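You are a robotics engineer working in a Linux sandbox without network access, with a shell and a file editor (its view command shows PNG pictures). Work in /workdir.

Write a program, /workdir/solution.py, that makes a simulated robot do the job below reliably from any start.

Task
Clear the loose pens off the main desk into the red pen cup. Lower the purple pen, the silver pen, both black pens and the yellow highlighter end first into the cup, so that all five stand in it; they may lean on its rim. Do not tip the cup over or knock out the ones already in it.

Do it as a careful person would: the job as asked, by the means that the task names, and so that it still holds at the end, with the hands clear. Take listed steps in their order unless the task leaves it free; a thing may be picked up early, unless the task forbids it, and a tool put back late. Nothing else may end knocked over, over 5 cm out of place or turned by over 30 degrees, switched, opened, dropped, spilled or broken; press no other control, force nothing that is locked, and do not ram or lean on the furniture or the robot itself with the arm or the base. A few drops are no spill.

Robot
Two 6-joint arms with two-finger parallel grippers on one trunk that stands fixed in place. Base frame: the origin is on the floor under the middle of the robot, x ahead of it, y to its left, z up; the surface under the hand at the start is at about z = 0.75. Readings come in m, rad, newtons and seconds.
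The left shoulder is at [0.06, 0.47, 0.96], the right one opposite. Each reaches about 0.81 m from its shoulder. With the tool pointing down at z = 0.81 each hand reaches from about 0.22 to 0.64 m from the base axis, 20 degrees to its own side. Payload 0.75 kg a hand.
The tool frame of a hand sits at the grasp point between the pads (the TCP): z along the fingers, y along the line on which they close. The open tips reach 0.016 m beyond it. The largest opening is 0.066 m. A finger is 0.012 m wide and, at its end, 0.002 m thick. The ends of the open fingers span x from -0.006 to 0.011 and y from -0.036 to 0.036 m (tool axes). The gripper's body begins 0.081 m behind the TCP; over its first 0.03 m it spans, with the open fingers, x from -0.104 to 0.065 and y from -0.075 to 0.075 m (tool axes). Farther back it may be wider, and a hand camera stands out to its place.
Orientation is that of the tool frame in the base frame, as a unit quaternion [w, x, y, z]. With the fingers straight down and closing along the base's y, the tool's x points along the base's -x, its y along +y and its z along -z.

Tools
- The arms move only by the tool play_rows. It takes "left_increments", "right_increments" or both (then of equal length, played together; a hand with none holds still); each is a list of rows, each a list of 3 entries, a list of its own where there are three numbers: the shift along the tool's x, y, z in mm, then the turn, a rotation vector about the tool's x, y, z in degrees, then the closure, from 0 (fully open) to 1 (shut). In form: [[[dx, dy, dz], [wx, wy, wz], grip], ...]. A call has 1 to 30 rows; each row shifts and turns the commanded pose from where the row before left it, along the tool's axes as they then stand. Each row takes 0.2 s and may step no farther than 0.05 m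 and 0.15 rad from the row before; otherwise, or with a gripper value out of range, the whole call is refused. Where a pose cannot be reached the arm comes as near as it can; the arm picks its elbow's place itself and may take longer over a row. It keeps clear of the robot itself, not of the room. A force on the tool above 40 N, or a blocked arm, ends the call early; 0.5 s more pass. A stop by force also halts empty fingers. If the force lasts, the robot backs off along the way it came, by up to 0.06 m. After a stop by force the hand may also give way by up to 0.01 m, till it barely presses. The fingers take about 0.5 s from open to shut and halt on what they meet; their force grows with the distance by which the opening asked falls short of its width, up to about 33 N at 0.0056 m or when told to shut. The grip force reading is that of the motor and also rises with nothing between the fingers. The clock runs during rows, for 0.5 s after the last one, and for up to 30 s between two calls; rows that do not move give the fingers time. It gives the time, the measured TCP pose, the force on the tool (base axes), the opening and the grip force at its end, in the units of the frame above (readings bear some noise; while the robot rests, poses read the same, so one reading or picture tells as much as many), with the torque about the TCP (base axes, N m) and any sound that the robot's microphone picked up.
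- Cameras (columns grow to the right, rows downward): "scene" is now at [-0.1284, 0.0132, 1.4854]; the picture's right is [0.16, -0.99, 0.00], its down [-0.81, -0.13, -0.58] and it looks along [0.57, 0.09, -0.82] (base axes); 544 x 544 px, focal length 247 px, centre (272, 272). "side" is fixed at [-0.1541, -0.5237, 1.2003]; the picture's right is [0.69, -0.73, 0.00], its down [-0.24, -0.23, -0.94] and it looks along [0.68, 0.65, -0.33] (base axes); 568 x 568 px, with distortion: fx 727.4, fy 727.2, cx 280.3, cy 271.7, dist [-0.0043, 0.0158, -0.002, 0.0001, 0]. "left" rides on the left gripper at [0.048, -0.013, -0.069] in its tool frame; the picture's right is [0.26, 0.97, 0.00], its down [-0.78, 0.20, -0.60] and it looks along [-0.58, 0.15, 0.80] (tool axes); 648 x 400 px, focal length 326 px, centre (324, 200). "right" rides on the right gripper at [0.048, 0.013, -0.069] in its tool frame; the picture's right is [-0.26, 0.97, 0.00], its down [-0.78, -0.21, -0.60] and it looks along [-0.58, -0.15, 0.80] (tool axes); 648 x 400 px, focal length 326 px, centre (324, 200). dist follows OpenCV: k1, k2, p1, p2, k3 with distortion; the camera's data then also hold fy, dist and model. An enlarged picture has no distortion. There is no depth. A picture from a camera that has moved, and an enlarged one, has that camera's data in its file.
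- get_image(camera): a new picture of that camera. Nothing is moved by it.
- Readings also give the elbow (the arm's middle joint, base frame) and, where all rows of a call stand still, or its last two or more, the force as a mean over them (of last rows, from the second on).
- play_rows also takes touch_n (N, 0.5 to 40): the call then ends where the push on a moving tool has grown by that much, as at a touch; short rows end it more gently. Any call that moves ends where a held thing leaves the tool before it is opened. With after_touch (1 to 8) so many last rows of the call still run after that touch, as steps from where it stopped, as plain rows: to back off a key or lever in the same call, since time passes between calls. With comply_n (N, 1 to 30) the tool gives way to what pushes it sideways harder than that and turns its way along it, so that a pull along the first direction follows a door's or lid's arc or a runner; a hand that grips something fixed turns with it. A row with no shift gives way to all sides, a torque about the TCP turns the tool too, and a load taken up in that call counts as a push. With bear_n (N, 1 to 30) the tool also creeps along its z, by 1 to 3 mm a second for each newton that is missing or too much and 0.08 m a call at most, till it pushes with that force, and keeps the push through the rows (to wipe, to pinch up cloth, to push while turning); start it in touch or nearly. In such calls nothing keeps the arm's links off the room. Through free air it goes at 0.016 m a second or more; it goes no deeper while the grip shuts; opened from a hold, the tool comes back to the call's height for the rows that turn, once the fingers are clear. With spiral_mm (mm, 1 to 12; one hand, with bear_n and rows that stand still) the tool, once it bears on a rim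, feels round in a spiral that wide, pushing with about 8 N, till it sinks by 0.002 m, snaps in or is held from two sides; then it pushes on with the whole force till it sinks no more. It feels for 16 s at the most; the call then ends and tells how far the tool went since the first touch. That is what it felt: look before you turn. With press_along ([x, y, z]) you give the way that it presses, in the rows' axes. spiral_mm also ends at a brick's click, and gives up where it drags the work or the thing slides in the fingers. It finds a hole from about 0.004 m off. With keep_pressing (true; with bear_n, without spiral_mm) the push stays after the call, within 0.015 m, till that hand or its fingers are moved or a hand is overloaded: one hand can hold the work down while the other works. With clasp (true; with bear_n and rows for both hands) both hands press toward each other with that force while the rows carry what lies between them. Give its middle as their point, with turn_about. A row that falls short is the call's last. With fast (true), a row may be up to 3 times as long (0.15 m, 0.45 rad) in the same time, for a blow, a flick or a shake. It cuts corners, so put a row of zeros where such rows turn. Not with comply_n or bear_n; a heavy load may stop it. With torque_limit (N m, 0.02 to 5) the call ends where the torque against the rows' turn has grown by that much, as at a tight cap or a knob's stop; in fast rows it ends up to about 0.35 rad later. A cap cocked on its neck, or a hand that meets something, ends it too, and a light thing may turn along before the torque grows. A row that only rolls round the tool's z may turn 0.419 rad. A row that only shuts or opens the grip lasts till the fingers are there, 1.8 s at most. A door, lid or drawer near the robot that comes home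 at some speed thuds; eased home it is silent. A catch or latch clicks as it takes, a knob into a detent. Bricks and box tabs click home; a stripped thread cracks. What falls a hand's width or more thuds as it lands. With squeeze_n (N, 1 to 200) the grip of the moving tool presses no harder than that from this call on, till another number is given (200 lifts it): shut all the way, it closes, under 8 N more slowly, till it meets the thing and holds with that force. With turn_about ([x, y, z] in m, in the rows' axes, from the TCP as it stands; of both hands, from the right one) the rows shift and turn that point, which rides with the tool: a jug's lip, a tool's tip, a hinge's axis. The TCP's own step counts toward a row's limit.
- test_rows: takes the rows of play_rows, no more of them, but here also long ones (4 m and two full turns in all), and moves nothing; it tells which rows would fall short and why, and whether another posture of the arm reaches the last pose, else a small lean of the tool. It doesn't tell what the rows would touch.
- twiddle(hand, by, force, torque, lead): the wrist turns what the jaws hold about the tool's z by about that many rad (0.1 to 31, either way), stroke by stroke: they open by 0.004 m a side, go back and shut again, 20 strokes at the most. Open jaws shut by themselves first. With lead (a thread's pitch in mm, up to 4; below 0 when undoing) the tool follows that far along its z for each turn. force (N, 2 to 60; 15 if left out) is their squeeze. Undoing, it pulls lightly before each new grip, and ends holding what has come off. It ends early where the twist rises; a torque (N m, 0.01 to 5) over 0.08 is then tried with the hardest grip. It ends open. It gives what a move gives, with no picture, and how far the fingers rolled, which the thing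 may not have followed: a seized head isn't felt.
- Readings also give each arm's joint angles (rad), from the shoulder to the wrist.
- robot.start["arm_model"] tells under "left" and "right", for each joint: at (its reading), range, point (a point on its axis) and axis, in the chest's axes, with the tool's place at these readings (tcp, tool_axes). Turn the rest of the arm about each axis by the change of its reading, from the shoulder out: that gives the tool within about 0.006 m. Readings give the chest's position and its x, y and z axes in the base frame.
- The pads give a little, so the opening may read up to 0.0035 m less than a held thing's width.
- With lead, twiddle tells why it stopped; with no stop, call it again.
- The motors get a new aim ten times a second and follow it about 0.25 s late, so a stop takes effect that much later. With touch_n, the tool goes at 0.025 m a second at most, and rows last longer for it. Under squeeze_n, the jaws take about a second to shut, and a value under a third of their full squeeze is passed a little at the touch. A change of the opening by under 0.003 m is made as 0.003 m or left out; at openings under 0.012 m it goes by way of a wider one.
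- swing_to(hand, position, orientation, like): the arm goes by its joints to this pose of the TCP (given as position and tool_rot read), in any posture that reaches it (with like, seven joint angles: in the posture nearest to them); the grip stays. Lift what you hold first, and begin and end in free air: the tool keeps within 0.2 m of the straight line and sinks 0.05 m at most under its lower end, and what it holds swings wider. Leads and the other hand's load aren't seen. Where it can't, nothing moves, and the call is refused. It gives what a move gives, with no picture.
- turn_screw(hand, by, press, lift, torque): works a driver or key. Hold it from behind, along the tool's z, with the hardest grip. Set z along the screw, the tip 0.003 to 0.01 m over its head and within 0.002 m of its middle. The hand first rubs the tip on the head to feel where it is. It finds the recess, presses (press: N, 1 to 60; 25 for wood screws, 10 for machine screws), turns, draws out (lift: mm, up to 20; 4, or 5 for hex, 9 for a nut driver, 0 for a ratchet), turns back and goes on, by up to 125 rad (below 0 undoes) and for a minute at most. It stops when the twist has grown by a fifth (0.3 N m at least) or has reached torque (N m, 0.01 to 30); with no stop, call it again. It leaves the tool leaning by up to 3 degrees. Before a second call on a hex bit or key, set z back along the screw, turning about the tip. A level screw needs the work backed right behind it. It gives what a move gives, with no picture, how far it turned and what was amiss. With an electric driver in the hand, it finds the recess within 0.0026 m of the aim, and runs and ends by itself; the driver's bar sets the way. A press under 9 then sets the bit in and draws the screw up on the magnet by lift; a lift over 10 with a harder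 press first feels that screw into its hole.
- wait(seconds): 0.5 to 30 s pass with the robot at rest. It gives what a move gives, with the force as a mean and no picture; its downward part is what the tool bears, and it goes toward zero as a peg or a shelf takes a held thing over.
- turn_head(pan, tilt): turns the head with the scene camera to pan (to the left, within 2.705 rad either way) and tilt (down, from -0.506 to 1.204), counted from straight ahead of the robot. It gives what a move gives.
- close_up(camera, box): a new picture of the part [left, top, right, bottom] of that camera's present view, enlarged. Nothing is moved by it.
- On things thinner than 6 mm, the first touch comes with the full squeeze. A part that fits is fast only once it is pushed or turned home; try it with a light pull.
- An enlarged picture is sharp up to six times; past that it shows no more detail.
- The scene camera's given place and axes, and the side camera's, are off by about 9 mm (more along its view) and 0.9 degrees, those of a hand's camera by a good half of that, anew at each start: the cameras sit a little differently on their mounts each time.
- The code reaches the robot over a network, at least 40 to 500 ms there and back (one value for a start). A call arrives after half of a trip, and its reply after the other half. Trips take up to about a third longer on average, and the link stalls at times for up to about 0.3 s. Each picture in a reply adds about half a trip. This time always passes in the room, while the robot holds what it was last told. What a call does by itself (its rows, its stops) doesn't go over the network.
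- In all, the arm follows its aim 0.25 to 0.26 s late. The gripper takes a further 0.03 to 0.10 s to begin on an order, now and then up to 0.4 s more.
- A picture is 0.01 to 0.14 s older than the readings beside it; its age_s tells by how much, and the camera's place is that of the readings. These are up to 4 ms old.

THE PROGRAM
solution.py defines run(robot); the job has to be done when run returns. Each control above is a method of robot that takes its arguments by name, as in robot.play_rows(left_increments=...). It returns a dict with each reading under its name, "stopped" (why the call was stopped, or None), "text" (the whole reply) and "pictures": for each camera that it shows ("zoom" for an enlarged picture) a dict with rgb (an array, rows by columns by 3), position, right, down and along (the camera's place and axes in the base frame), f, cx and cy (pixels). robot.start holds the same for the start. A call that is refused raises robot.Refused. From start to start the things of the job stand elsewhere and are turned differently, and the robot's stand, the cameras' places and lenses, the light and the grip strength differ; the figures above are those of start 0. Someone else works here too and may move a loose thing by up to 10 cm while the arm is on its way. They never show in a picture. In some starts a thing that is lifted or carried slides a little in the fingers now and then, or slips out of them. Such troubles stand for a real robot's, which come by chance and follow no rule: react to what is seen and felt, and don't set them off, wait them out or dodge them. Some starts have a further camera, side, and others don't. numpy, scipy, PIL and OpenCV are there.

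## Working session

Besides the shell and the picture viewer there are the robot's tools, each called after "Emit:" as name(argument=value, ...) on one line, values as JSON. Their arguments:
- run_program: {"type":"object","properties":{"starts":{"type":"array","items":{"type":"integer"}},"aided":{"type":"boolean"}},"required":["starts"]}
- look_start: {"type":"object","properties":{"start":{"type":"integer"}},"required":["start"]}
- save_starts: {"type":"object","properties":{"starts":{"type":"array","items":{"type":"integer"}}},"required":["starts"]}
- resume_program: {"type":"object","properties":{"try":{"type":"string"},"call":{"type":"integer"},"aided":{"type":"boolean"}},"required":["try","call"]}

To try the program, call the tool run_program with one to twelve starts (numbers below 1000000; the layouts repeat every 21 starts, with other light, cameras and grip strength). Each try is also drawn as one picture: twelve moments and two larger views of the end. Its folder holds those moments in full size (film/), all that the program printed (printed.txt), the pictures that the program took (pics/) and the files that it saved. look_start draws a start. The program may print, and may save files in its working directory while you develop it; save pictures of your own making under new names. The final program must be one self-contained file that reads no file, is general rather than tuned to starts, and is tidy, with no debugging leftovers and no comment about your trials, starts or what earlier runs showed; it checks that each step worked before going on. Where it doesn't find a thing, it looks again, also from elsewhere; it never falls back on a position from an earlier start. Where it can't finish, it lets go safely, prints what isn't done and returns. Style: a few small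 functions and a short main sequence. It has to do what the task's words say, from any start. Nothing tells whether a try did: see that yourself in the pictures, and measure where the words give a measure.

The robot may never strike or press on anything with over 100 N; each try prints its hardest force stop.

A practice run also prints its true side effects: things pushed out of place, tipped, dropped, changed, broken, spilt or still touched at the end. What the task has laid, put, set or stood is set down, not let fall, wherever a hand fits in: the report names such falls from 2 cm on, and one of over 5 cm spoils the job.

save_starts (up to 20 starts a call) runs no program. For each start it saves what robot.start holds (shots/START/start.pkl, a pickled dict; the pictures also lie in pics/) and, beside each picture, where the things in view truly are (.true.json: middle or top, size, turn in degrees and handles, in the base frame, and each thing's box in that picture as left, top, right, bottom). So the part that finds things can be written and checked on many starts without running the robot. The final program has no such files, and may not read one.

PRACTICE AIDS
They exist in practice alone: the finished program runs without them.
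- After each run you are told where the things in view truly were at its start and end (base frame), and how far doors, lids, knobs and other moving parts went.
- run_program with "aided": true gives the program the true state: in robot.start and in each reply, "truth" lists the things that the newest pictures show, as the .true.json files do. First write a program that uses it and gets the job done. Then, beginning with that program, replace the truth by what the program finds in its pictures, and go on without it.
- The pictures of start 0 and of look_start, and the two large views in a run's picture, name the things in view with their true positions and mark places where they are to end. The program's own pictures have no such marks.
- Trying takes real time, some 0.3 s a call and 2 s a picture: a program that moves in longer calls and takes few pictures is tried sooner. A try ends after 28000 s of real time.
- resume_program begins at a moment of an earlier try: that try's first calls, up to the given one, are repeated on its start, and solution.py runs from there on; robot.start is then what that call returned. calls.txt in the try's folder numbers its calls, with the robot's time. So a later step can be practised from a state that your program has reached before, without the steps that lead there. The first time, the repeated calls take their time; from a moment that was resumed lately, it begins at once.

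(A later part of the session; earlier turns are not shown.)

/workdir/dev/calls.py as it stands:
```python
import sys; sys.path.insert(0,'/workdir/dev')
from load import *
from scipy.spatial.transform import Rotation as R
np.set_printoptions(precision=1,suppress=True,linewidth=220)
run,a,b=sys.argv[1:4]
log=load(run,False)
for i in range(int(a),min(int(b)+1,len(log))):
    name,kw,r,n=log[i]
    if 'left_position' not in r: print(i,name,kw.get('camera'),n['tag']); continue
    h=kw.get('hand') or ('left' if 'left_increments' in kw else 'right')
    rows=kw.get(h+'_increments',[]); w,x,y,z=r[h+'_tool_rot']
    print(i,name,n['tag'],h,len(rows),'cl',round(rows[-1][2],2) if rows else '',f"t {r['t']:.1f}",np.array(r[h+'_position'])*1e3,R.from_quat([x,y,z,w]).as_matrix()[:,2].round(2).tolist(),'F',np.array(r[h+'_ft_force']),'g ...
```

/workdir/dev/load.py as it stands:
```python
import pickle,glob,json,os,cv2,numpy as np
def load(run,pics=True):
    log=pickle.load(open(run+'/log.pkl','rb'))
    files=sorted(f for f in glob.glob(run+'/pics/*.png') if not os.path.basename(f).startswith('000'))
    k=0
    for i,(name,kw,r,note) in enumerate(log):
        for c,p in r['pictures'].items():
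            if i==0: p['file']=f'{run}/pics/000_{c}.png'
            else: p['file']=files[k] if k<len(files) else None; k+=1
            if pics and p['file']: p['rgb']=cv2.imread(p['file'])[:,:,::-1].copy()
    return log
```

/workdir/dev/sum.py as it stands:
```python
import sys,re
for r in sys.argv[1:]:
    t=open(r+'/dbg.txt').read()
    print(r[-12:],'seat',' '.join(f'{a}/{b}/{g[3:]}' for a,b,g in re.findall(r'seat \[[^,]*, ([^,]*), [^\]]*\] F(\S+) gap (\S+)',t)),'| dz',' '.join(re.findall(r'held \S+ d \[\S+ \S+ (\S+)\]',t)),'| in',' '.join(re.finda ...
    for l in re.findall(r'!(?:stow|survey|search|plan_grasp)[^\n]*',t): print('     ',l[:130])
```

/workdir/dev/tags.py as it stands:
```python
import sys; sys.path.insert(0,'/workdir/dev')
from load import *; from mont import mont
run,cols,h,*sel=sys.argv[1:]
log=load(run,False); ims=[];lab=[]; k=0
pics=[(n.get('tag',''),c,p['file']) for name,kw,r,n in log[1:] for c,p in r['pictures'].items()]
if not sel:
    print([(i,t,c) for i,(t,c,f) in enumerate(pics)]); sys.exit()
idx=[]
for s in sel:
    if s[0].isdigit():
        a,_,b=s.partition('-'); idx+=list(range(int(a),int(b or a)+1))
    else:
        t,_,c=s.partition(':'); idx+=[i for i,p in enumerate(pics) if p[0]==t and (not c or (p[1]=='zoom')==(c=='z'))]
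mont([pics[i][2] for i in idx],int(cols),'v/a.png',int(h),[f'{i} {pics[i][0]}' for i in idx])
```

Emit:
run_program(starts=[189,191,195,201,203,208,190,193,196,197,199,207], aided=true)

```text
start 189: the program ran to its end; ended at 520 s after 287 calls; force stops 0; side effects: none; picture: runs/019_start189/film.png
truly, at the start (base frame, m): pen middle [0.49, 0.186, 0.755], turned -154.0 degrees; red pen cup top [0.543, 0.026, 0.753], turned 44.0 degrees; pen middle [0.45, 0.11, 0.755], turned 0.0 degrees; pen middle [0.478, -0.154, 0.755], turned -6.0 degrees; pen cup middle [0.543, 0.026, 0.795], turned 44.0 degrees; pen middle [0.435, -0.215, 0.755], turned 165.0 degrees; highlighter middle [0.392, -0.06, 0.757], turned 107.0 degrees; cable tray box middle [0.465, 0.398, 0.771], turned -91.0 degrees; monitor lead middle [0.715, -0.157, 0.782]
truly, at the end (base frame, m): pen middle [0.526, 0.044, 0.816], turned 174.0 degrees; red pen cup top [0.536, 0.03, 0.753], turned 46.0 degrees; pen middle [0.553, 0.04, 0.818], turned -95.0 degrees; pen middle [0.523, 0.027, 0.819], turned -53.0 degrees; pen cup middle [0.536, 0.03, 0.795], turned 46.0 degrees; pen middle [0.511, 0.025, 0.821], turned 126.0 degrees; highlighter middle [0.536, 0.034, 0.814], turned 122.0 degrees; cable tray box middle [0.465, 0.398, 0.771], turned -91.0 degrees; monitor arm elbow middle [0.758, -0.485, 1.02], turned to 0.0 degrees (shut -30.0, open 20.0); cat figure middle [0.69, 0.445, 0.797], turned -90.0 degrees; desk bowl middle [0.69, 0.455, 0.785], turned -90.0 degrees
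truly, parts that move: monitor arm elbow turns from -30 (shut) to 20 (open) degrees: 0 at the start, 0 to 0 on the way, 0 at the end; desk monitor turns from -25 (shut) to 25 (open) degrees: 0 at the start, 0 to 0 on the way, 0 at the end
All five pens stand in the cup.

start 191: the program ran to its end; ended at 525 s after 312 calls; force stops 0; side effects: none; picture: runs/019_start191/film.png
truly, at the start (base frame, m): pen middle [0.642, 0.196, 0.755], turned -4.0 degrees; red pen cup top [0.544, 0.029, 0.753], turned -50.0 degrees; pen middle [0.476, 0.125, 0.755], turned 4.0 degrees; pen middle [0.615, -0.175, 0.755], turned -174.0 degrees; pen cup middle [0.544, 0.029, 0.795], turned -50.0 degrees; pen middle [0.603, -0.223, 0.755], turned -7.0 degrees; highlighter middle [0.57, -0.08, 0.757], turned -143.0 degrees; cable tray box middle [0.515, 0.398, 0.771], turned -91.0 degrees
truly, at the end (base frame, m): pen middle [0.562, 0.037, 0.817], turned 145.0 degrees; red pen cup top [0.545, 0.032, 0.753], turned -52.0 degrees; pen middle [0.562, 0.025, 0.818], turned 138.0 degrees; pen middle [0.532, 0.043, 0.817], turned 87.0 degrees; pen cup middle [0.545, 0.032, 0.795], turned -52.0 degrees; pen middle [0.541, 0.049, 0.818], turned -97.0 degrees; highlighter middle [0.543, 0.033, 0.81], turned 91.0 degrees; cable tray box middle [0.515, 0.398, 0.771], turned -91.0 degrees
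truly, parts that move: monitor arm elbow turns from -30 (shut) to 20 (open) degrees: 0 at the start, 0 to 0 on the way, 0 at the end; desk monitor turns from -25 (shut) to 25 (open) degrees: 0 at the start, 0 to 0 on the way, 0 at the end
All five pens stand in the cup.

start 195: the program ran to its end; ended at 551 s after 290 calls; force stops 0; side effects: none; picture: runs/019_start195/film.png
truly, at the start (base frame, m): pen middle [0.548, 0.132, 0.755], turned 156.0 degrees; red pen cup top [0.552, -0.032, 0.753], turned 72.0 degrees; pen middle [0.464, 0.056, 0.755], turned 15.0 degrees; pen middle [0.443, -0.18, 0.755], turned -160.0 degrees; pen cup middle [0.552, -0.032, 0.795], turned 72.0 degrees; pen middle [0.422, -0.278, 0.755], turned 144.0 degrees; highlighter middle [0.45, -0.12, 0.757], turned 0.0 degrees; cable tray box middle [0.465, 0.348, 0.771], turned -91.0 degrees; monitor lead middle [0.715, -0.207, 0.782]
truly, at the end (base frame, m): pen middle [0.576, -0.037, 0.818], turned 54.0 degrees; red pen cup top [0.556, -0.037, 0.753], turned 73.0 degrees; pen middle [0.569, -0.051, 0.817], turned -177.0 degrees; pen middle [0.55, -0.018, 0.819], turned 80.0 degrees; pen cup middle [0.556, -0.037, 0.795], turned 73.0 degrees; pen middle [0.569, -0.024, 0.817], turned 97.0 degrees; highlighter middle [0.558, -0.029, 0.813], turned -87.0 degrees; cable tray box middle [0.465, 0.348, 0.771], turned -91.0 degrees; cat figure middle [0.69, 0.395, 0.797], turned -90.0 degrees; desk bowl middle [0.69, 0.405, 0.785], turned -90.0 degrees; monitor arm elbow middle [0.758, -0.535, 1.02], turned to 0.0 degrees (shut -30.0, open 20.0); monitor lead middle [0.715, -0.207, 0.782]
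truly, parts that move: monitor arm elbow turns from -30 (shut) to 20 (open) degrees: 0 at the start, 0 to 0 on the way, 0 at the end; desk monitor turns from -25 (shut) to 25 (open) degrees: 0 at the start, 0 to 0 on the way, 0 at the end
All five pens stand in the cup.

start 201: the program ran to its end; ended at 822 s after 391 calls; force stops 0; side effects: none; picture: runs/019_start201/film.png
truly, at the start (base frame, m): pen middle [0.495, 0.191, 0.755], turned 25.0 degrees; red pen cup top [0.577, 0.018, 0.753], turned 65.0 degrees; pen middle [0.562, 0.111, 0.755], turned -167.0 degrees; pen middle [0.426, -0.136, 0.755], turned 179.0 degrees; pen cup middle [0.577, 0.018, 0.795], turned 65.0 degrees; pen middle [0.485, -0.232, 0.755], turned -31.0 degrees; highlighter middle [0.549, -0.083, 0.757], turned -179.0 degrees
truly, at the end (base frame, m): pen middle [0.575, 0.027, 0.818], turned -144.0 degrees; red pen cup top [0.577, 0.006, 0.753], turned 56.0 degrees; pen middle [0.58, -0.014, 0.818], turned -136.0 degrees; pen middle [0.567, -0.01, 0.819], turned -131.0 degrees; pen cup middle [0.577, 0.006, 0.795], turned 56.0 degrees; pen middle [0.564, 0.002, 0.815], turned 49.0 degrees; highlighter middle [0.579, 0.001, 0.811], turned -137.0 degrees; cable tray box middle [0.465, 0.398, 0.771], turned -91.0 degrees; monitor arm elbow middle [0.758, -0.485, 1.02], turned to 0.0 degrees (shut -30.0, open 20.0); cat figure middle [0.69, 0.445, 0.797], turned -90.0 degrees; desk bowl middle [0.69, 0.455, 0.785], turned -90.0 degrees
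truly, parts that move: monitor arm elbow turns from -30 (shut) to 20 (open) degrees: 0 at the start, 0 to 0 on the way, 0 at the end; desk monitor turns from -25 (shut) to 25 (open) degrees: 0 at the start, 0 to 0 on the way, 0 at the end
purple: the pen is not where it was
All five pens stand in the cup.

start 203: the program ran to its end; ended at 525 s after 292 calls; force stops 0; side effects: none; picture: runs/019_start203/film.png
truly, at the start (base frame, m): pen middle [0.448, 0.15, 0.755], turned -176.0 degrees; red pen cup top [0.557, 0.042, 0.753], turned 106.0 degrees; pen middle [0.454, 0.117, 0.755], turned -2.0 degrees; pen middle [0.443, -0.172, 0.755], turned -7.0 degrees; pen cup middle [0.557, 0.042, 0.795], turned 106.0 degrees; pen middle [0.423, -0.211, 0.755], turned -175.0 degrees; highlighter middle [0.419, -0.122, 0.757], turned -3.0 degrees
truly, at the end (base frame, m): pen middle [0.58, 0.041, 0.824], turned 48.0 degrees; red pen cup top [0.555, 0.041, 0.753], turned 107.0 degrees; pen middle [0.566, 0.031, 0.815], turned 178.0 degrees; pen middle [0.539, 0.045, 0.816], turned 30.0 degrees; pen cup middle [0.555, 0.041, 0.795], turned 107.0 degrees; pen middle [0.537, 0.033, 0.819], turned -145.0 degrees; highlighter middle [0.574, 0.051, 0.814], turned -54.0 degrees; cable tray box middle [0.465, 0.398, 0.771], turned -91.0 degrees; monitor arm elbow middle [0.758, -0.485, 1.02], turned to 0.0 degrees (shut -30.0, open 20.0); cat figure middle [0.69, 0.445, 0.797], turned -90.0 degrees; desk bowl middle [0.69, 0.455, 0.785], turned -90.0 degrees
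truly, parts that move: desk monitor turns from -25 (shut) to 25 (open) degrees: 0 at the start, 0 to 0 on the way, 0 at the end; monitor arm elbow turns from -30 (shut) to 20 (open) degrees: 0 at the start, 0 to 0 on the way, 0 at the end
All five pens stand in the cup.

start 208: the program ran to its end; ended at 630 s after 313 calls; force stops 0; side effects: none; picture: runs/019_start208/film.png
truly, at the start (base frame, m): pen middle [0.562, 0.242, 0.755], turned 91.0 degrees; red pen cup top [0.568, 0.041, 0.753], turned -165.0 degrees; pen middle [0.427, 0.105, 0.755], turned -132.0 degrees; pen middle [0.441, -0.159, 0.755], turned 147.0 degrees; pen cup middle [0.568, 0.041, 0.795], turned -165.0 degrees; pen middle [0.445, -0.225, 0.755], turned 2.0 degrees; highlighter middle [0.496, -0.072, 0.757], turned 169.0 degrees; cable tray box middle [0.465, 0.398, 0.771], turned -91.0 degrees
truly, at the end (base frame, m): pen middle [0.596, 0.033, 0.82], turned -141.0 degrees; red pen cup top [0.574, 0.042, 0.753], turned -167.0 degrees; pen middle [0.59, 0.04, 0.816], turned -143.0 degrees; pen middle [0.56, 0.049, 0.816], turned -162.0 degrees; pen cup middle [0.574, 0.042, 0.795], turned -167.0 degrees; pen middle [0.578, 0.056, 0.815], turned -69.0 degrees; highlighter middle [0.565, 0.038, 0.814], turned -162.0 degrees; cable tray box middle [0.465, 0.398, 0.771], turned -91.0 degrees; monitor arm elbow middle [0.758, -0.485, 1.02], turned to 0.0 degrees (shut -30.0, open 20.0); cat figure middle [0.69, 0.445, 0.797], turned -90.0 degrees; desk bowl middle [0.69, 0.455, 0.785], turned -90.0 degrees
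truly, parts that move: monitor arm elbow turns from -30 (shut) to 20 (open) degrees: 0 at the start, 0 to 0 on the way, 0 at the end; desk monitor turns from -25 (shut) to 25 (open) degrees: 0 at the start, 0 to 0 on the way, 0 at the end
All five pens stand in the cup.

start 190: the program ran to its end; ended at 579 s after 326 calls; force stops 0; side effects: none; picture: runs/019_start190/film.png
truly, at the start (base frame, m): pen middle [0.436, 0.142, 0.755], turned -171.0 degrees; red pen cup top [0.528, 0.015, 0.753], turned 149.0 degrees; pen middle [0.501, 0.103, 0.755], turned 2.0 degrees; pen middle [0.451, -0.141, 0.755], turned 178.0 degrees; pen cup middle [0.528, 0.015, 0.795], turned 149.0 degrees; pen middle [0.424, -0.219, 0.755], turned -171.0 degrees; highlighter middle [0.409, -0.061, 0.757], turned 34.0 degrees
truly, at the end (base frame, m): pen middle [0.545, 0.025, 0.817], turned -21.0 degrees; red pen cup top [0.53, 0.015, 0.753], turned 148.0 degrees; pen middle [0.549, -0.001, 0.821], turned -153.0 degrees; pen middle [0.528, 0.027, 0.815], turned 119.0 degrees; pen cup middle [0.53, 0.015, 0.795], turned 148.0 degrees; pen middle [0.542, 0.005, 0.82], turned 31.0 degrees; highlighter middle [0.521, 0.017, 0.814], turned -106.0 degrees; cable tray box middle [0.465, 0.398, 0.771], turned -91.0 degrees; monitor arm elbow middle [0.758, -0.485, 1.02], turned to 0.0 degrees (shut -30.0, open 20.0); cat figure middle [0.69, 0.445, 0.797], turned -90.0 degrees; desk bowl middle [0.69, 0.455, 0.785], turned -90.0 degrees
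truly, parts that move: monitor arm elbow turns from -30 (shut) to 20 (open) degrees: 0 at the start, 0 to 0 on the way, 0 at the end; desk monitor turns from -25 (shut) to 25 (open) degrees: 0 at the start, 0 to 0 on the way, 0 at the end
purple: the pen is not where it was
All five pens stand in the cup.

start 193: the program ran to its end; ended at 499 s after 298 calls; force stops 0; side effects: none; picture: runs/019_start193/film.png
truly, at the start (base frame, m): pen middle [0.518, 0.114, 0.755], turned 108.0 degrees; red pen cup top [0.446, -0.021, 0.753], turned -150.0 degrees; pen middle [0.411, 0.078, 0.755], turned -154.0 degrees; pen middle [0.424, -0.195, 0.755], turned -9.0 degrees; pen cup middle [0.446, -0.021, 0.795], turned -150.0 degrees; pen middle [0.395, -0.258, 0.755], turned -161.0 degrees; highlighter middle [0.382, -0.123, 0.757], turned 21.0 degrees; cable tray box middle [0.415, 0.348, 0.771], turned -91.0 degrees; monitor lead middle [0.665, -0.207, 0.782]; desk monitor middle [0.817, -0.368, 1.023], turned to 0.0 degrees (shut -25.0, open 25.0)
truly, at the end (base frame, m): pen middle [0.477, -0.026, 0.819], turned 47.0 degrees; red pen cup top [0.456, -0.022, 0.753], turned -150.0 degrees; pen middle [0.453, -0.003, 0.817], turned 43.0 degrees; pen middle [0.472, -0.013, 0.819], turned -139.0 degrees; pen cup middle [0.456, -0.022, 0.795], turned -150.0 degrees; pen middle [0.46, -0.01, 0.815], turned 41.0 degrees; highlighter middle [0.46, -0.024, 0.811], turned -132.0 degrees; cable tray box middle [0.415, 0.348, 0.771], turned -91.0 degrees; cat figure middle [0.64, 0.395, 0.797], turned -90.0 degrees; desk bowl middle [0.64, 0.405, 0.785], turned -90.0 degrees; monitor arm elbow middle [0.708, -0.535, 1.02], turned to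 0.0 degrees (shut -30.0, open 20.0); monitor lead middle [0.665, -0.207, 0.782]; desk monitor middle [0.817, -0.368, 1.023], turned to 0.0 degrees (shut -25.0, open 25.0)
truly, parts that move: desk monitor turns from -25 (shut) to 25 (open) degrees: 0 at the start, 0 to 0 on the way, 0 at the end; monitor arm elbow turns from -30 (shut) to 20 (open) degrees: 0 at the start, 0 to 0 on the way, 0 at the end
All five pens stand in the cup.

start 196: the program ran to its end; ended at 636 s after 346 calls; force stops 0; side effects: none; picture: runs/019_start196/film.png
truly, at the start (base frame, m): pen middle [0.401, 0.139, 0.755], turned 173.0 degrees; red pen cup top [0.412, -0.024, 0.753], turned -74.0 degrees; pen middle [0.462, 0.104, 0.755], turned 2.0 degrees; pen middle [0.519, -0.167, 0.755], turned -116.0 degrees; pen cup middle [0.412, -0.024, 0.795], turned -74.0 degrees; pen middle [0.419, -0.315, 0.755], turned 101.0 degrees; highlighter middle [0.392, -0.137, 0.757], turned 44.0 degrees; monitor lead middle [0.665, -0.207, 0.782]; cable tray box middle [0.415, 0.348, 0.771], turned -91.0 degrees
truly, at the end (base frame, m): pen middle [0.428, -0.015, 0.815], turned 13.0 degrees; red pen cup top [0.418, -0.025, 0.753], turned -74.0 degrees; pen middle [0.438, -0.038, 0.82], turned -150.0 degrees; pen middle [0.429, -0.031, 0.819], turned 35.0 degrees; pen cup middle [0.418, -0.025, 0.795], turned -74.0 degrees; pen middle [0.438, -0.026, 0.819], turned 24.0 degrees; highlighter middle [0.416, -0.025, 0.812], turned -148.0 degrees; cable tray box middle [0.415, 0.354, 0.771], turned -91.0 degrees; cat figure middle [0.64, 0.395, 0.797], turned -90.0 degrees; desk bowl middle [0.64, 0.405, 0.785], turned -90.0 degrees; monitor arm elbow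 middle [0.708, -0.535, 1.02], turned to 0.0 degrees (shut -30.0, open 20.0); monitor lead middle [0.665, -0.207, 0.782]; desk monitor middle [0.817, -0.368, 1.023], turned to 0.0 degrees (shut -25.0, open 25.0)
truly, parts that move: monitor arm elbow turns from -30 (shut) to 20 (open) degrees: 0 at the start, 0 to 0 on the way, 0 at the end; desk monitor turns from -25 (shut) to 25 (open) degrees: 0 at the start, 0 to 0 on the way, 0 at the end
purple: the pen is not where it was
All five pens stand in the cup.

start 197: the program ran to its end; ended at 574 s after 297 calls; force stops 0; side effects: none; picture: runs/019_start197/film.png
truly, at the start (base frame, m): pen middle [0.568, 0.177, 0.755], turned 7.0 degrees; red pen cup top [0.496, 0.038, 0.753], turned 48.0 degrees; pen middle [0.409, 0.095, 0.755], turned -86.0 degrees; pen middle [0.4, -0.124, 0.755], turned -78.0 degrees; pen cup middle [0.496, 0.038, 0.795], turned 48.0 degrees; pen middle [0.568, -0.191, 0.755], turned -11.0 degrees; highlighter middle [0.503, -0.065, 0.757], turned 25.0 degrees; cable tray box middle [0.465, 0.398, 0.771], turned -91.0 degrees
truly, at the end (base frame, m): pen middle [0.524, 0.039, 0.822], turned -147.0 degrees; red pen cup top [0.505, 0.026, 0.753], turned 61.0 degrees; pen middle [0.52, 0.009, 0.819], turned -167.0 degrees; pen middle [0.518, 0.02, 0.815], turned -165.0 degrees; pen cup middle [0.505, 0.026, 0.795], turned 61.0 degrees; pen middle [0.497, 0.034, 0.814], turned -38.0 degrees; highlighter middle [0.506, 0.047, 0.814], turned -128.0 degrees; cable tray box middle [0.465, 0.398, 0.771], turned -91.0 degrees; monitor arm elbow middle [0.758, -0.485, 1.02], turned to 0.0 degrees (shut -30.0, open 20.0); cat figure middle [0.69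, 0.445, 0.797], turned -90.0 degrees; desk bowl middle [0.69, 0.455, 0.785], turned -90.0 degrees
truly, parts that move: monitor arm elbow turns from -30 (shut) to 20 (open) degrees: 0 at the start, 0 to 0 on the way, 0 at the end; desk monitor turns from -25 (shut) to 25 (open) degrees: 0 at the start, 0 to 0 on the way, 0 at the end
All five pens stand in the cup.

start 199: the program ran to its end; ended at 600 s after 346 calls; force stops 0; side effects: none; picture: runs/019_start199/film.png
truly, at the start (base frame, m): pen middle [0.556, 0.133, 0.755], turned 138.0 degrees; red pen cup top [0.483, -0.017, 0.753], turned -40.0 degrees; pen middle [0.393, 0.003, 0.755], turned -98.0 degrees; pen middle [0.46, -0.2, 0.755], turned 0.0 degrees; pen cup middle [0.483, -0.017, 0.795], turned -40.0 degrees; pen middle [0.444, -0.268, 0.755], turned 8.0 degrees; highlighter middle [0.449, -0.169, 0.757], turned 5.0 degrees
truly, at the end (base frame, m): pen middle [0.499, -0.009, 0.816], turned -16.0 degrees; red pen cup top [0.484, -0.018, 0.753], turned -39.0 degrees; pen middle [0.501, -0.019, 0.818], turned 160.0 degrees; pen middle [0.485, -0.005, 0.815], turned -127.0 degrees; pen cup middle [0.484, -0.018, 0.795], turned -39.0 degrees; pen middle [0.478, 0.001, 0.817], turned -127.0 degrees; highlighter middle [0.485, -0.022, 0.814], turned -110.0 degrees; cable tray box middle [0.465, 0.348, 0.771], turned -91.0 degrees; cat figure middle [0.69, 0.395, 0.797], turned -90.0 degrees; desk bowl middle [0.69, 0.405, 0.785], turned -90.0 degrees; monitor arm elbow middle [0.758, -0.535, 1.02], turned to 0.0 degrees (shut -30.0, open 20.0); monitor lead middle [0.715, -0.207, 0.782]
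truly, parts that move: monitor arm elbow turns from -30 (shut) to 20 (open) degrees: 0 at the start, 0 to 0 on the way, 0 at the end; desk monitor turns from -25 (shut) to 25 (open) degrees: 0 at the start, 0 to 0 on the way, 0 at the end
purple: the pen is not where it was
black: stopped in row 10 (right hand): the held thing left the tool; the commanded pose is now the measured one
All five pens stand in the cup.

start 207: the program ran to its end; ended at 562 s after 323 calls; force stops 0; side effects: none; picture: runs/019_start207/film.png
truly, at the start (base frame, m): pen middle [0.535, 0.132, 0.755], turned -45.0 degrees; red pen cup top [0.513, -0.007, 0.753], turned -157.0 degrees; pen middle [0.5, 0.06, 0.755], turned 0.0 degrees; pen middle [0.51, -0.2, 0.755], turned 0.0 degrees; pen cup middle [0.513, -0.007, 0.795], turned -157.0 degrees; pen middle [0.55, -0.242, 0.755], turned -180.0 degrees; highlighter middle [0.487, -0.126, 0.757], turned 120.0 degrees; cable tray box middle [0.515, 0.348, 0.771], turned -91.0 degrees
truly, at the end (base frame, m): pen middle [0.554, -0.033, 0.815], turned 149.0 degrees; red pen cup top [0.542, -0.032, 0.753], turned -153.0 degrees; pen middle [0.552, -0.053, 0.82], turned 179.0 degrees; pen middle [0.542, -0.008, 0.822], turned -65.0 degrees; pen cup middle [0.542, -0.032, 0.795], turned -153.0 degrees; pen middle [0.522, -0.017, 0.821], turned 86.0 degrees; highlighter middle [0.531, -0.027, 0.814], turned -79.0 degrees; cable tray box middle [0.515, 0.348, 0.771], turned -91.0 degrees; cat figure middle [0.74, 0.395, 0.797], turned -90.0 degrees
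truly, parts that move: desk monitor turns from -25 (shut) to 25 (open) degrees: 0 at the start, 0 to 0 on the way, 0 at the end; monitor arm elbow turns from -30 (shut) to 20 (open) degrees: 0 at the start, 0 to 0 on the way, 0 at the end
All five pens stand in the cup.
```

```bash
cd /workdir; python3 dev/sum.py runs/019_* | cut -c1-330 | sed 's/seat.*| dz/dz/'; cd dev; python3 t_slide.py '../runs/019_*'; cat ../runs/019_start207/dbg.txt | cut -c1-240 | head -40
```

```text
019_start189 dz -5 -10 2 0 -8 | in 9 -0 2 -1 10 | drop 1 1 1 2 1 | cup ['[540, 20]', '[532, 24]']
019_start190 dz 1 -3 2 1 -5 | in 0 -8 -2 -3 -10 | drop 1 4 1 1 1 | cup ['[534, 24]', '[536, 25]']
      !stow call 24 pic 11: the pen is not where it was
019_start191 dz -16 -17 -2 -1 -5 | in -0 -2 -6 -4 -3 | drop 1 1 1 4 2 | cup ['[537, 10]', '[538, 12]']
019_start193 dz -5 -3 -1 -1 -3 | in -3 1 -2 -7 -3 | drop 1 2 1 1 1 | cup ['[461, -17]', '[471, -18]']
019_start195 dz -2 0 4 7 -2 4 | in 6 3 7 -3 -0 | drop 4 5 8 4 2 | cup ['[550, -33]', '[554, -38]']
019_start196 dz 5 -7 1 0 -4 -4 -7 | in 2 131 88 2 0 -1 -7 | drop 1 1 1 1 2 | cup ['[430, -34]', '[437, -35]']
      !stow call 24 pic 11: the pen is not where it was
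019_start197 dz -9 -7 -7 -6 -4 -1 | in 1 1 1 -1 116 -2 | drop 1 1 1 1 1 | cup ['[495, 46]', '[505, 33]']
019_start199 dz -2 -5 -2 -8 -4 | in 1 -5 -3 -3 -4 | drop 1 1 1 4 2 | cup ['[480, -26]', '[481, -27]']
      !stow call 21 pic 9: the pen is not where it was
      !stow call 227 pic 55: stopped in row 10 (right hand): the held thing left the tool; the commanded pose is now the measured one
019_start201 dz -3 -3 0 -7 1 -1 -8 0 -9 2 -2 | in -1 144 3 139 140 -4 20 11 28 37 27 | drop 2 3 1 18 30 | cup ['[585, 42]', '[584, 30]']
      !stow call 23 pic 11: the pen is not where it was
019_start203 dz -1 -2 -4 -4 -8 | in -1 -2 -3 1 -8 | drop 1 2 2 1 1 | cup ['[566, 35]', '[564, 34]']
019_start207 dz 2 -3 -7 1 -4 1 -1 -7 | in 1 -6 92 -0 78 104 2 -1 | drop 4 6 4 1 1 | cup ['[519, 4]', '[548, -21]']
019_start208 dz 8 5 -2 1 -3 0 0 | in -10 -7 34 3 129 14 7 | drop 51 1 3 17 1 | cup ['[573, 50]', '[579, 51]']
189 259 277 [-11.   3.] yellow left h 10 lean [ 7. -2.] mouth [ 4. -4.] tip [-6. -1.]
193 289 295 [5. 0.] ['insert', 'grip', 'move', 'grip', 'swing', 'find_cup']
197 269 288 [  7. -12.] yellow right h -2 lean [ 3. 12.] mouth [ 8. 11.] tip [ 3. -7.]
201 367 382 [ -3. -14.] yellow right h 27 lean [-3.  5.] mouth [-0. -4.] tip [  3. -10.]
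207 93 113 [ 4. -3.] silver left h -6 lean [ 6. -1.] mouth [-0. -4.] tip [-8. -2.]
207 161 180 [ 8. -8.] black right h -0 lean [-3. 12.] mouth [ 9. 13.] tip [12. -2.]
207 238 257 [  5. -10.] black right h 2 lean [ 3. 12.] mouth [-3. -8.] tip [ -7. -24.]
207 294 314 [10. -4.] yellow right h -1 lean [-2. 14.] mouth [-1.  2.] tip [  2. -19.]
208 152 169 [ 5. -1.] black right h 34 lean [-6.  0.] mouth [-7.  4.] tip [-2.  4.]
SURVEY t 11 cup [519, 4] ypbbs true [513, -7] []
PLAN purple left stub 45 tilt 20 roll 0 at [0.488 0.191] az -44 cost 7.0 call 9
   offset [-5, -10, 0] p5
 |p7 0.77[8, 3] -0d |p8 0.79[0, -1] -0d |p9 0.78[0, 0] -0d |down 0 [-3, -5, 1] F-6 |p10 0.85[0, -1] -0d |seat [0.6, -0.5, -0.6] F7 gap 0.009
   lift [27, 0]   p11 held 0.92 d [1, 5, 2] tip [15, 71, 163] axis [-0.17  0.13 -0.98] err [-7, 0, 0]
 |down 1 [0, -1, 2] F-6 |released [([2, -2], 4)]
SURVEY t 118 cup [521, 4] ybbs true [515, -7] [([7, -9], 1)]
PLAN silver left stub 25 tilt 30 roll 0 at [0.434 0.072] az 0 cost 4.4 call 66
   offset [-4, -14, 0] p17
 |p19 0.77[-8, -6] -0d |p20 0.92[0, -3] 2d |p21 0.92[1, 1] -0d |down -1 [1, -2, 0] F-4 |p22 0.88[2, 1] -2d |seat [0.3, -0.4, -0.5] F8 gap 0.009
   lift [93, 40]   p23 held 0.95 d [-2, -2, -3] tip [19, 59, 156] axis [-0.11  0.02 -0.99] err [-5, -1, -5]
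 |down -6 [-1, -5, 0] F-2 |released [([11, -3], 1), ([-6, -3], 6)]
SURVEY t 220 cup [524, 1] ybb true [519, -10] [([11, -3], 1), ([4, -18], 0)]
PLAN black right stub 25 tilt 30 roll 0 at [ 0.447 -0.19 ] az 0 cost 4.2 call 124
   offset [-10, -9, 0] p29
 |p31 0.78[-8, -5] -0d |p32 0.82[-4, -5] -0d |p33 0.77[8, 5] -0d |down 0 [0, 1, 0] F-8 |p34 0.82[0, -2] -0d |seat [0.0, -0.3, -0.2] F8 gap 0.009
   lift [83, 0]   p35 held 0.96 d [-6, 1, -7] tip [24, -74, 149] axis [ 0.04 -0.2  -0.98] err [-4, -1, -2]
 |down 92 [-4, 16, 91] F-6   p36 held 0.95 d [0, 0, 1] tip [35, -75, 162] axis [ 0.05 -0.2  -0.98] err [-5, 0, -2]
 |down -0 [0, 2, 3] F-4 |released [([8, -10], 0), ([3, -18], 0), ([-1, 19], 4)]
SURVEY t 335 cup [533, -8] yb true [527, -18] [([8, -10], 0), ([3, -18], 0), ([-1, 24], 1)]
PLAN black right stub 25 tilt 20 roll 0 at [ 0.481 -0.231] az 0 cost 4.8 call 190
   offset [-7, -12, 0] p42
 |p44 0.74[0, 2] -0d |p45 0.86[2, -2] -0d |p46 0.86[1, 0] -0d |down 1 [-1, 0, 1] F-4 |p47 0.84[-1, -1] -0d |seat [0.2, -0.3, -0.4] F10 gap 0.009
   lift [55, 0]   p48 held 0.91 d [-4, -2, -4] tip [25, -81, 152] axis [-0.06 -0.23 -0.97] err [-4, 0, 1]
 |down 78 [5, 16, 78] F-4   p49 held 0.94 d [1, 0, 1] tip [25, -77, 157] axis [-0.06 -0.2  -0.98] err [-4, 0, 2]
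 |down 104 [7, 21, 104] F-4   p50 held 0.93 d [-1, 0, -1] tip [24, -75, 157] axis [-0.07 -0.2  -0.98] err [-5, 0, 1]
 |down 2 [0, 0, 2] F-5 |released [([10, -5], 1), ([10, -22], 1), ([-4, 24], 1), ([-10, 0], 1)]
SURVEY t 466 cup [538, -18] y true [532, -28] [([10, -5], 1), ([10, -22], 1), ([-4, 24], 1), ([-20, 11], 0)]
PLAN yellow right stub 19 tilt 30 roll -7 at [ 0.521 -0.167] az 120 cost 4.5 call 268
   offset [-6, -10, 0] p56
 |p58 0.81[3, -7] -2d |p59 0.73[-1, -2] -0d |p60 0.58[0, 0] -0d |down 6 [0, 0, 6] F-5 |p61 0.65[-5, 2] -0d |seat [-0.7, -0.9, -0.9] F8 gap 0.014
   lift [58, -80]   p62 held 0.92 d [-7, -1, -7] tip [26, -79, 148] axis [ 0.03 -0.25 -0.97] err [-5, -1, -3]
 |down -1 [0, -1, -1] F-7 |released [([12, -1], 1), ([10, -21], 1), ([0, 24], 1), ([-20, 15], 1), ([-11, 1], 1)]
SURVEY t 562 cup [548, -21]  true [542, -32] [([12, -1], 1), ([10, -21], 1), ([0, 24], 1), ([-20, 15], 1), ([-11, 5], 0)]
```

```bash
cd /workdir; head -14 runs/019_start196/dbg.txt | cut -c1-240
```

```text
SURVEY t 11 cup [430, -34] ypbbs true [412, -24] []
PLAN purple left stub 25 tilt 30 roll 0 at [0.344 0.141] az -8 cost 4.0 call 9
   offset [-15, 13, 0] p7
 |p9 0.81[9, -23] -2d |p10 0.85[4, -8] -0d  !trace_lying call 23 pic 11: the pen is not where it was
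  !pick call 23 pic 11: the pen is not where it was
  !stow call 24 pic 11: the pen is not where it was
SURVEY t 60 cup [431, -34] ypbbs true [412, -24] []
PLAN purple left stub 25 tilt 20 roll 7 at [0.418 0.175] az -8 cost 7.5 call 31
   offset [-22, 12, 0] p18
 |p20 0.92[20, -13] -2d |p21 0.87[2, -5] -0d |p22 0.81[-1, 1] -0d |down 2 [1, -5, 3] F-2 |p23 0.68[-3, 1] -2d |seat [-0.2, -0.8, -1.0] F10 gap 0.0088
   lift [16, 0]   p24 held 0.95 d [4, 8, 5] tip [19, 72, 160] axis [-0.2  -0.01 -0.98] err [-6, 2, 0]
 |down 2 [0, -2, 2] F-5 |released [([5, -3], 1)]
SURVEY t 176 cup [431, -34] ybbs true [412, -24] [([10, 7], 1)]
PLAN silver left stub 25 tilt 38 roll 0 at [0.415 0.096] az 0 cost 4.8 call 92
```

```bash
cd /workdir; head -8 runs/019_start208/dbg.txt | cut -c1-260; python3 dev/tags.py runs/019_start208 | cut -c1-600; python3 dev/calls.py runs/019_start208 34 62 | cut -c1-135
```

```text
SURVEY t 11 cup [573, 50] ypbbs true [568, 41] []
PLAN purple left stub 25 tilt 10 roll -13 at [0.565 0.185] az 92 cost 9.2 call 9
   offset [-3, 5, 0] p5
 |p7 0.98[-23, -8] -3d |p8 0.99[-11, 2] -0d |p9 0.26[-1, -22] 14d |p10 0.57[-4, 1] -9d |down 3 [-1, 0, 4] F-5 |p11 0.90[-4, 3] -5d |seat [1.8, -0.9, -0.9] F4 gap 0.0081
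   lift [0, 40]   p12 held 0.76 d [5, 6, 8] tip [14, 74, 169] axis [-0.24  0.05 -0.97] err [-19, 3, -51]
 |down -10 [-2, 2, -9] F-7 |released [([18, 0], 51)]
SURVEY t 132 cup [572, 49] ybbs true [567, 41] [([10, -6], 0)]
PLAN silver left stub 25 tilt 20 roll 0 at [0.473 0.164] az -132 cost 4.8 call 68
34 play_rows move left 12 cl 1.0 t 73.1 [583.1 226.5 944.4] [0.21, 0.17, -0.96] F [-6.6  3.3 -9.7] gap 0.0081 32.5 [0.52, 0.8, 0.74, -0
35 play_rows swing left 19 cl 1.0 t 77.9 [ 598.2  123.  1016.8] [0.48, -0.79, -0.39] F [21.2 -8.3 -1. ] gap 0.0081 32.9 [0.4, 0.51, 1.4
36 close_up scene sight_held
37 play_rows move left 7 cl 1.0 t 81.0 [ 598.3   45.8 1005.4] [0.47, -0.79, -0.39] F [-17.9  11.9   0.4] gap 0.0081 32.9 [0.54, 0.65, 1
38 play_rows descend left 4 cl 1.0 t 82.6 [595.   46.7 987.1] [0.47, -0.79, -0.4] F [ 5.3 -2.   5.5] gap 0.0081 32.8 [0.54, 0.66, 1.24,
39 play_rows descend left 4 cl 1.0 t 84.3 [591.4  46.8 974.2] [0.47, -0.79, -0.39] F [ 5.3 -1.   5.3] gap 0.0081 33.1 [0.55, 0.66, 1.27
40 play_rows descend left 4 cl 1.0 t 86.0 [588.7  48.1 962.2] [0.47, -0.79, -0.39] F [ 5.5 -0.9  4.9] gap 0.0081 32.8 [0.55, 0.67, 1.31
41 play_rows descend left 4 cl 1.0 t 87.7 [585.2  48.6 950.3] [0.47, -0.79, -0.39] F [ 5.8 -0.8  4.3] gap 0.0081 32.7 [0.55, 0.68, 1.34
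42 play_rows descend left 4 cl 1.0 t 89.4 [582.1  48.5 938.1] [0.47, -0.79, -0.39] F [ 4.5 -1.4  4. ] gap 0.0081 33.3 [0.55, 0.69, 1.36
43 play_rows descend left 4 cl 1.0 t 91.2 [579.   49.1 925.9] [0.47, -0.79, -0.39] F [ 5.2 -0.9  3.8] gap 0.0081 32.8 [0.56, 0.7, 1.39,
44 play_rows descend left 4 cl 1.0 t 92.8 [576.2  51.1 913.8] [0.47, -0.79, -0.39] F [ 4.1 -1.9  4. ] gap 0.0081 33.1 [0.56, 0.71, 1.41
45 play_rows descend left 4 cl 1.0 t 94.5 [574.9  51.1 904.5] [0.48, -0.79, -0.39] F [ 3.6 -1.3  3.7] gap 0.0081 32.9 [0.56, 0.72, 1.42
46 play_rows descend left 4 cl 1.0 t 96.3 [572.3  52.7 893.3] [0.48, -0.78, -0.4] F [ 4.8 -2.8  4.2] gap 0.0081 33.2 [0.56, 0.73, 1.44,
47 play_rows descend left 4 cl 1.0 t 98.0 [571.   53.1 885.8] [0.48, -0.78, -0.4] F [ 4.1 -2.5  4.4] gap 0.0081 33.4 [0.56, 0.74, 1.45,
48 play_rows descend left 4 cl 1.0 t 99.7 [569.4  52.5 876.6] [0.48, -0.79, -0.4] F [ 4.4 -2.8  4.3] gap 0.0081 32.9 [0.56, 0.76, 1.46,
49 play_rows descend left 4 cl 1.0 t 101.3 [565.8  53.1 869.4] [0.48, -0.78, -0.4] F [ 5.1 -3.4  4.5] gap 0.0081 32.8 [0.56, 0.77, 1.47
50 play_rows descend left 4 cl 1.0 t 103.0 [564.3  53.4 861.9] [0.48, -0.79, -0.4] F [ 5.1 -2.8  4.2] gap 0.0081 32.9 [0.56, 0.78, 1.48
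51 play_rows descend left 4 cl 1.0 t 104.7 [563.2  54.  856. ] [0.48, -0.79, -0.4] F [ 4.2 -3.1  5. ] gap 0.0081 33.1 [0.56, 0.79, 1.48
52 play_rows descend left 4 cl 1.0 t 106.4 [561.3  54.3 849.3] [0.48, -0.78, -0.4] F [ 4.9 -3.6  3.9] gap 0.0081 33.4 [0.57, 0.8, 1.49,
53 play_rows descend left 4 cl 1.0 t 108.1 [558.7  55.1 843.3] [0.48, -0.78, -0.4] F [ 0.8 -0.2  4.7] gap 0.0081 33.9 [0.57, 0.81, 1.5,
54 play_rows descend left 4 cl 1.0 t 109.8 [558.3  54.4 840.6] [0.48, -0.79, -0.39] F [-1.   0.4  6.1] gap 0.0081 33.5 [0.57, 0.81, 1.5
55 play_rows descend left 4 cl 1.0 t 111.4 [558.3  54.  840.6] [0.48, -0.79, -0.39] F [ 3.  -0.9  9. ] gap 0.0081 33.0 [0.57, 0.82, 1.5
56 play_rows descend left 4 cl 1.0 t 113.1 [558.9  54.9 841.6] [0.48, -0.78, -0.4] F [ 7.  -2.2 -7.4] gap 0.0081 33.0 [0.57, 0.81, 1.51
57 close_up scene insert
58 play_rows grip left 3 cl 0.71 t 115.4 [558.5  54.8 842. ] [0.48, -0.78, -0.4] F [ 3.7 -3.3 -6.3] gap 0.019 0.1 [0.57, 0.81, 1.51, 2.
59 play_rows move left 8 cl 0.71 t 118.0 [534.4  94.  863.1] [0.48, -0.78, -0.4] F [ 15.1 -10.6  -9.7] gap 0.019 0.0 [0.53, 0.66, 1.72,
60 play_rows move left 6 cl 0.71 t 120.0 [534.7  93.6 921.3] [0.48, -0.78, -0.41] F [-0.1 -0.3 -8.6] gap 0.019 0.0 [0.53, 0.53, 1.71, 1
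61 play_rows grip left 3 cl 0.0 t 121.9 [535.7  94.1 923.2] [0.48, -0.78, -0.41] F [-0.2 -0.9 -6.3] gap 0.066 0.1 [0.53, 0.53, 1.7, 1.9
62 play_rows swing left 30 cl 0.0 t 129.0 [ 437.2  191.2 1024.7] [0.14, -0.76, -0.64] F [14.  -7.1 -1. ] gap 0.066 0.1 [0.35, 0.1, 1.8,Traceback (most recent call last):
  File "/workdir/dev/tags.py", line 3, in <module>
    run,cols,h,*sel=sys.argv[1:]
    ^^^^^^^^^^^^^^^
ValueError: not enough values to unpack (expected at least 3, got 1)
```

```bash
cd /workdir; python3 dev/tags.py runs/019_start208 3 400 7-13 2
```

```text
(no output)
```

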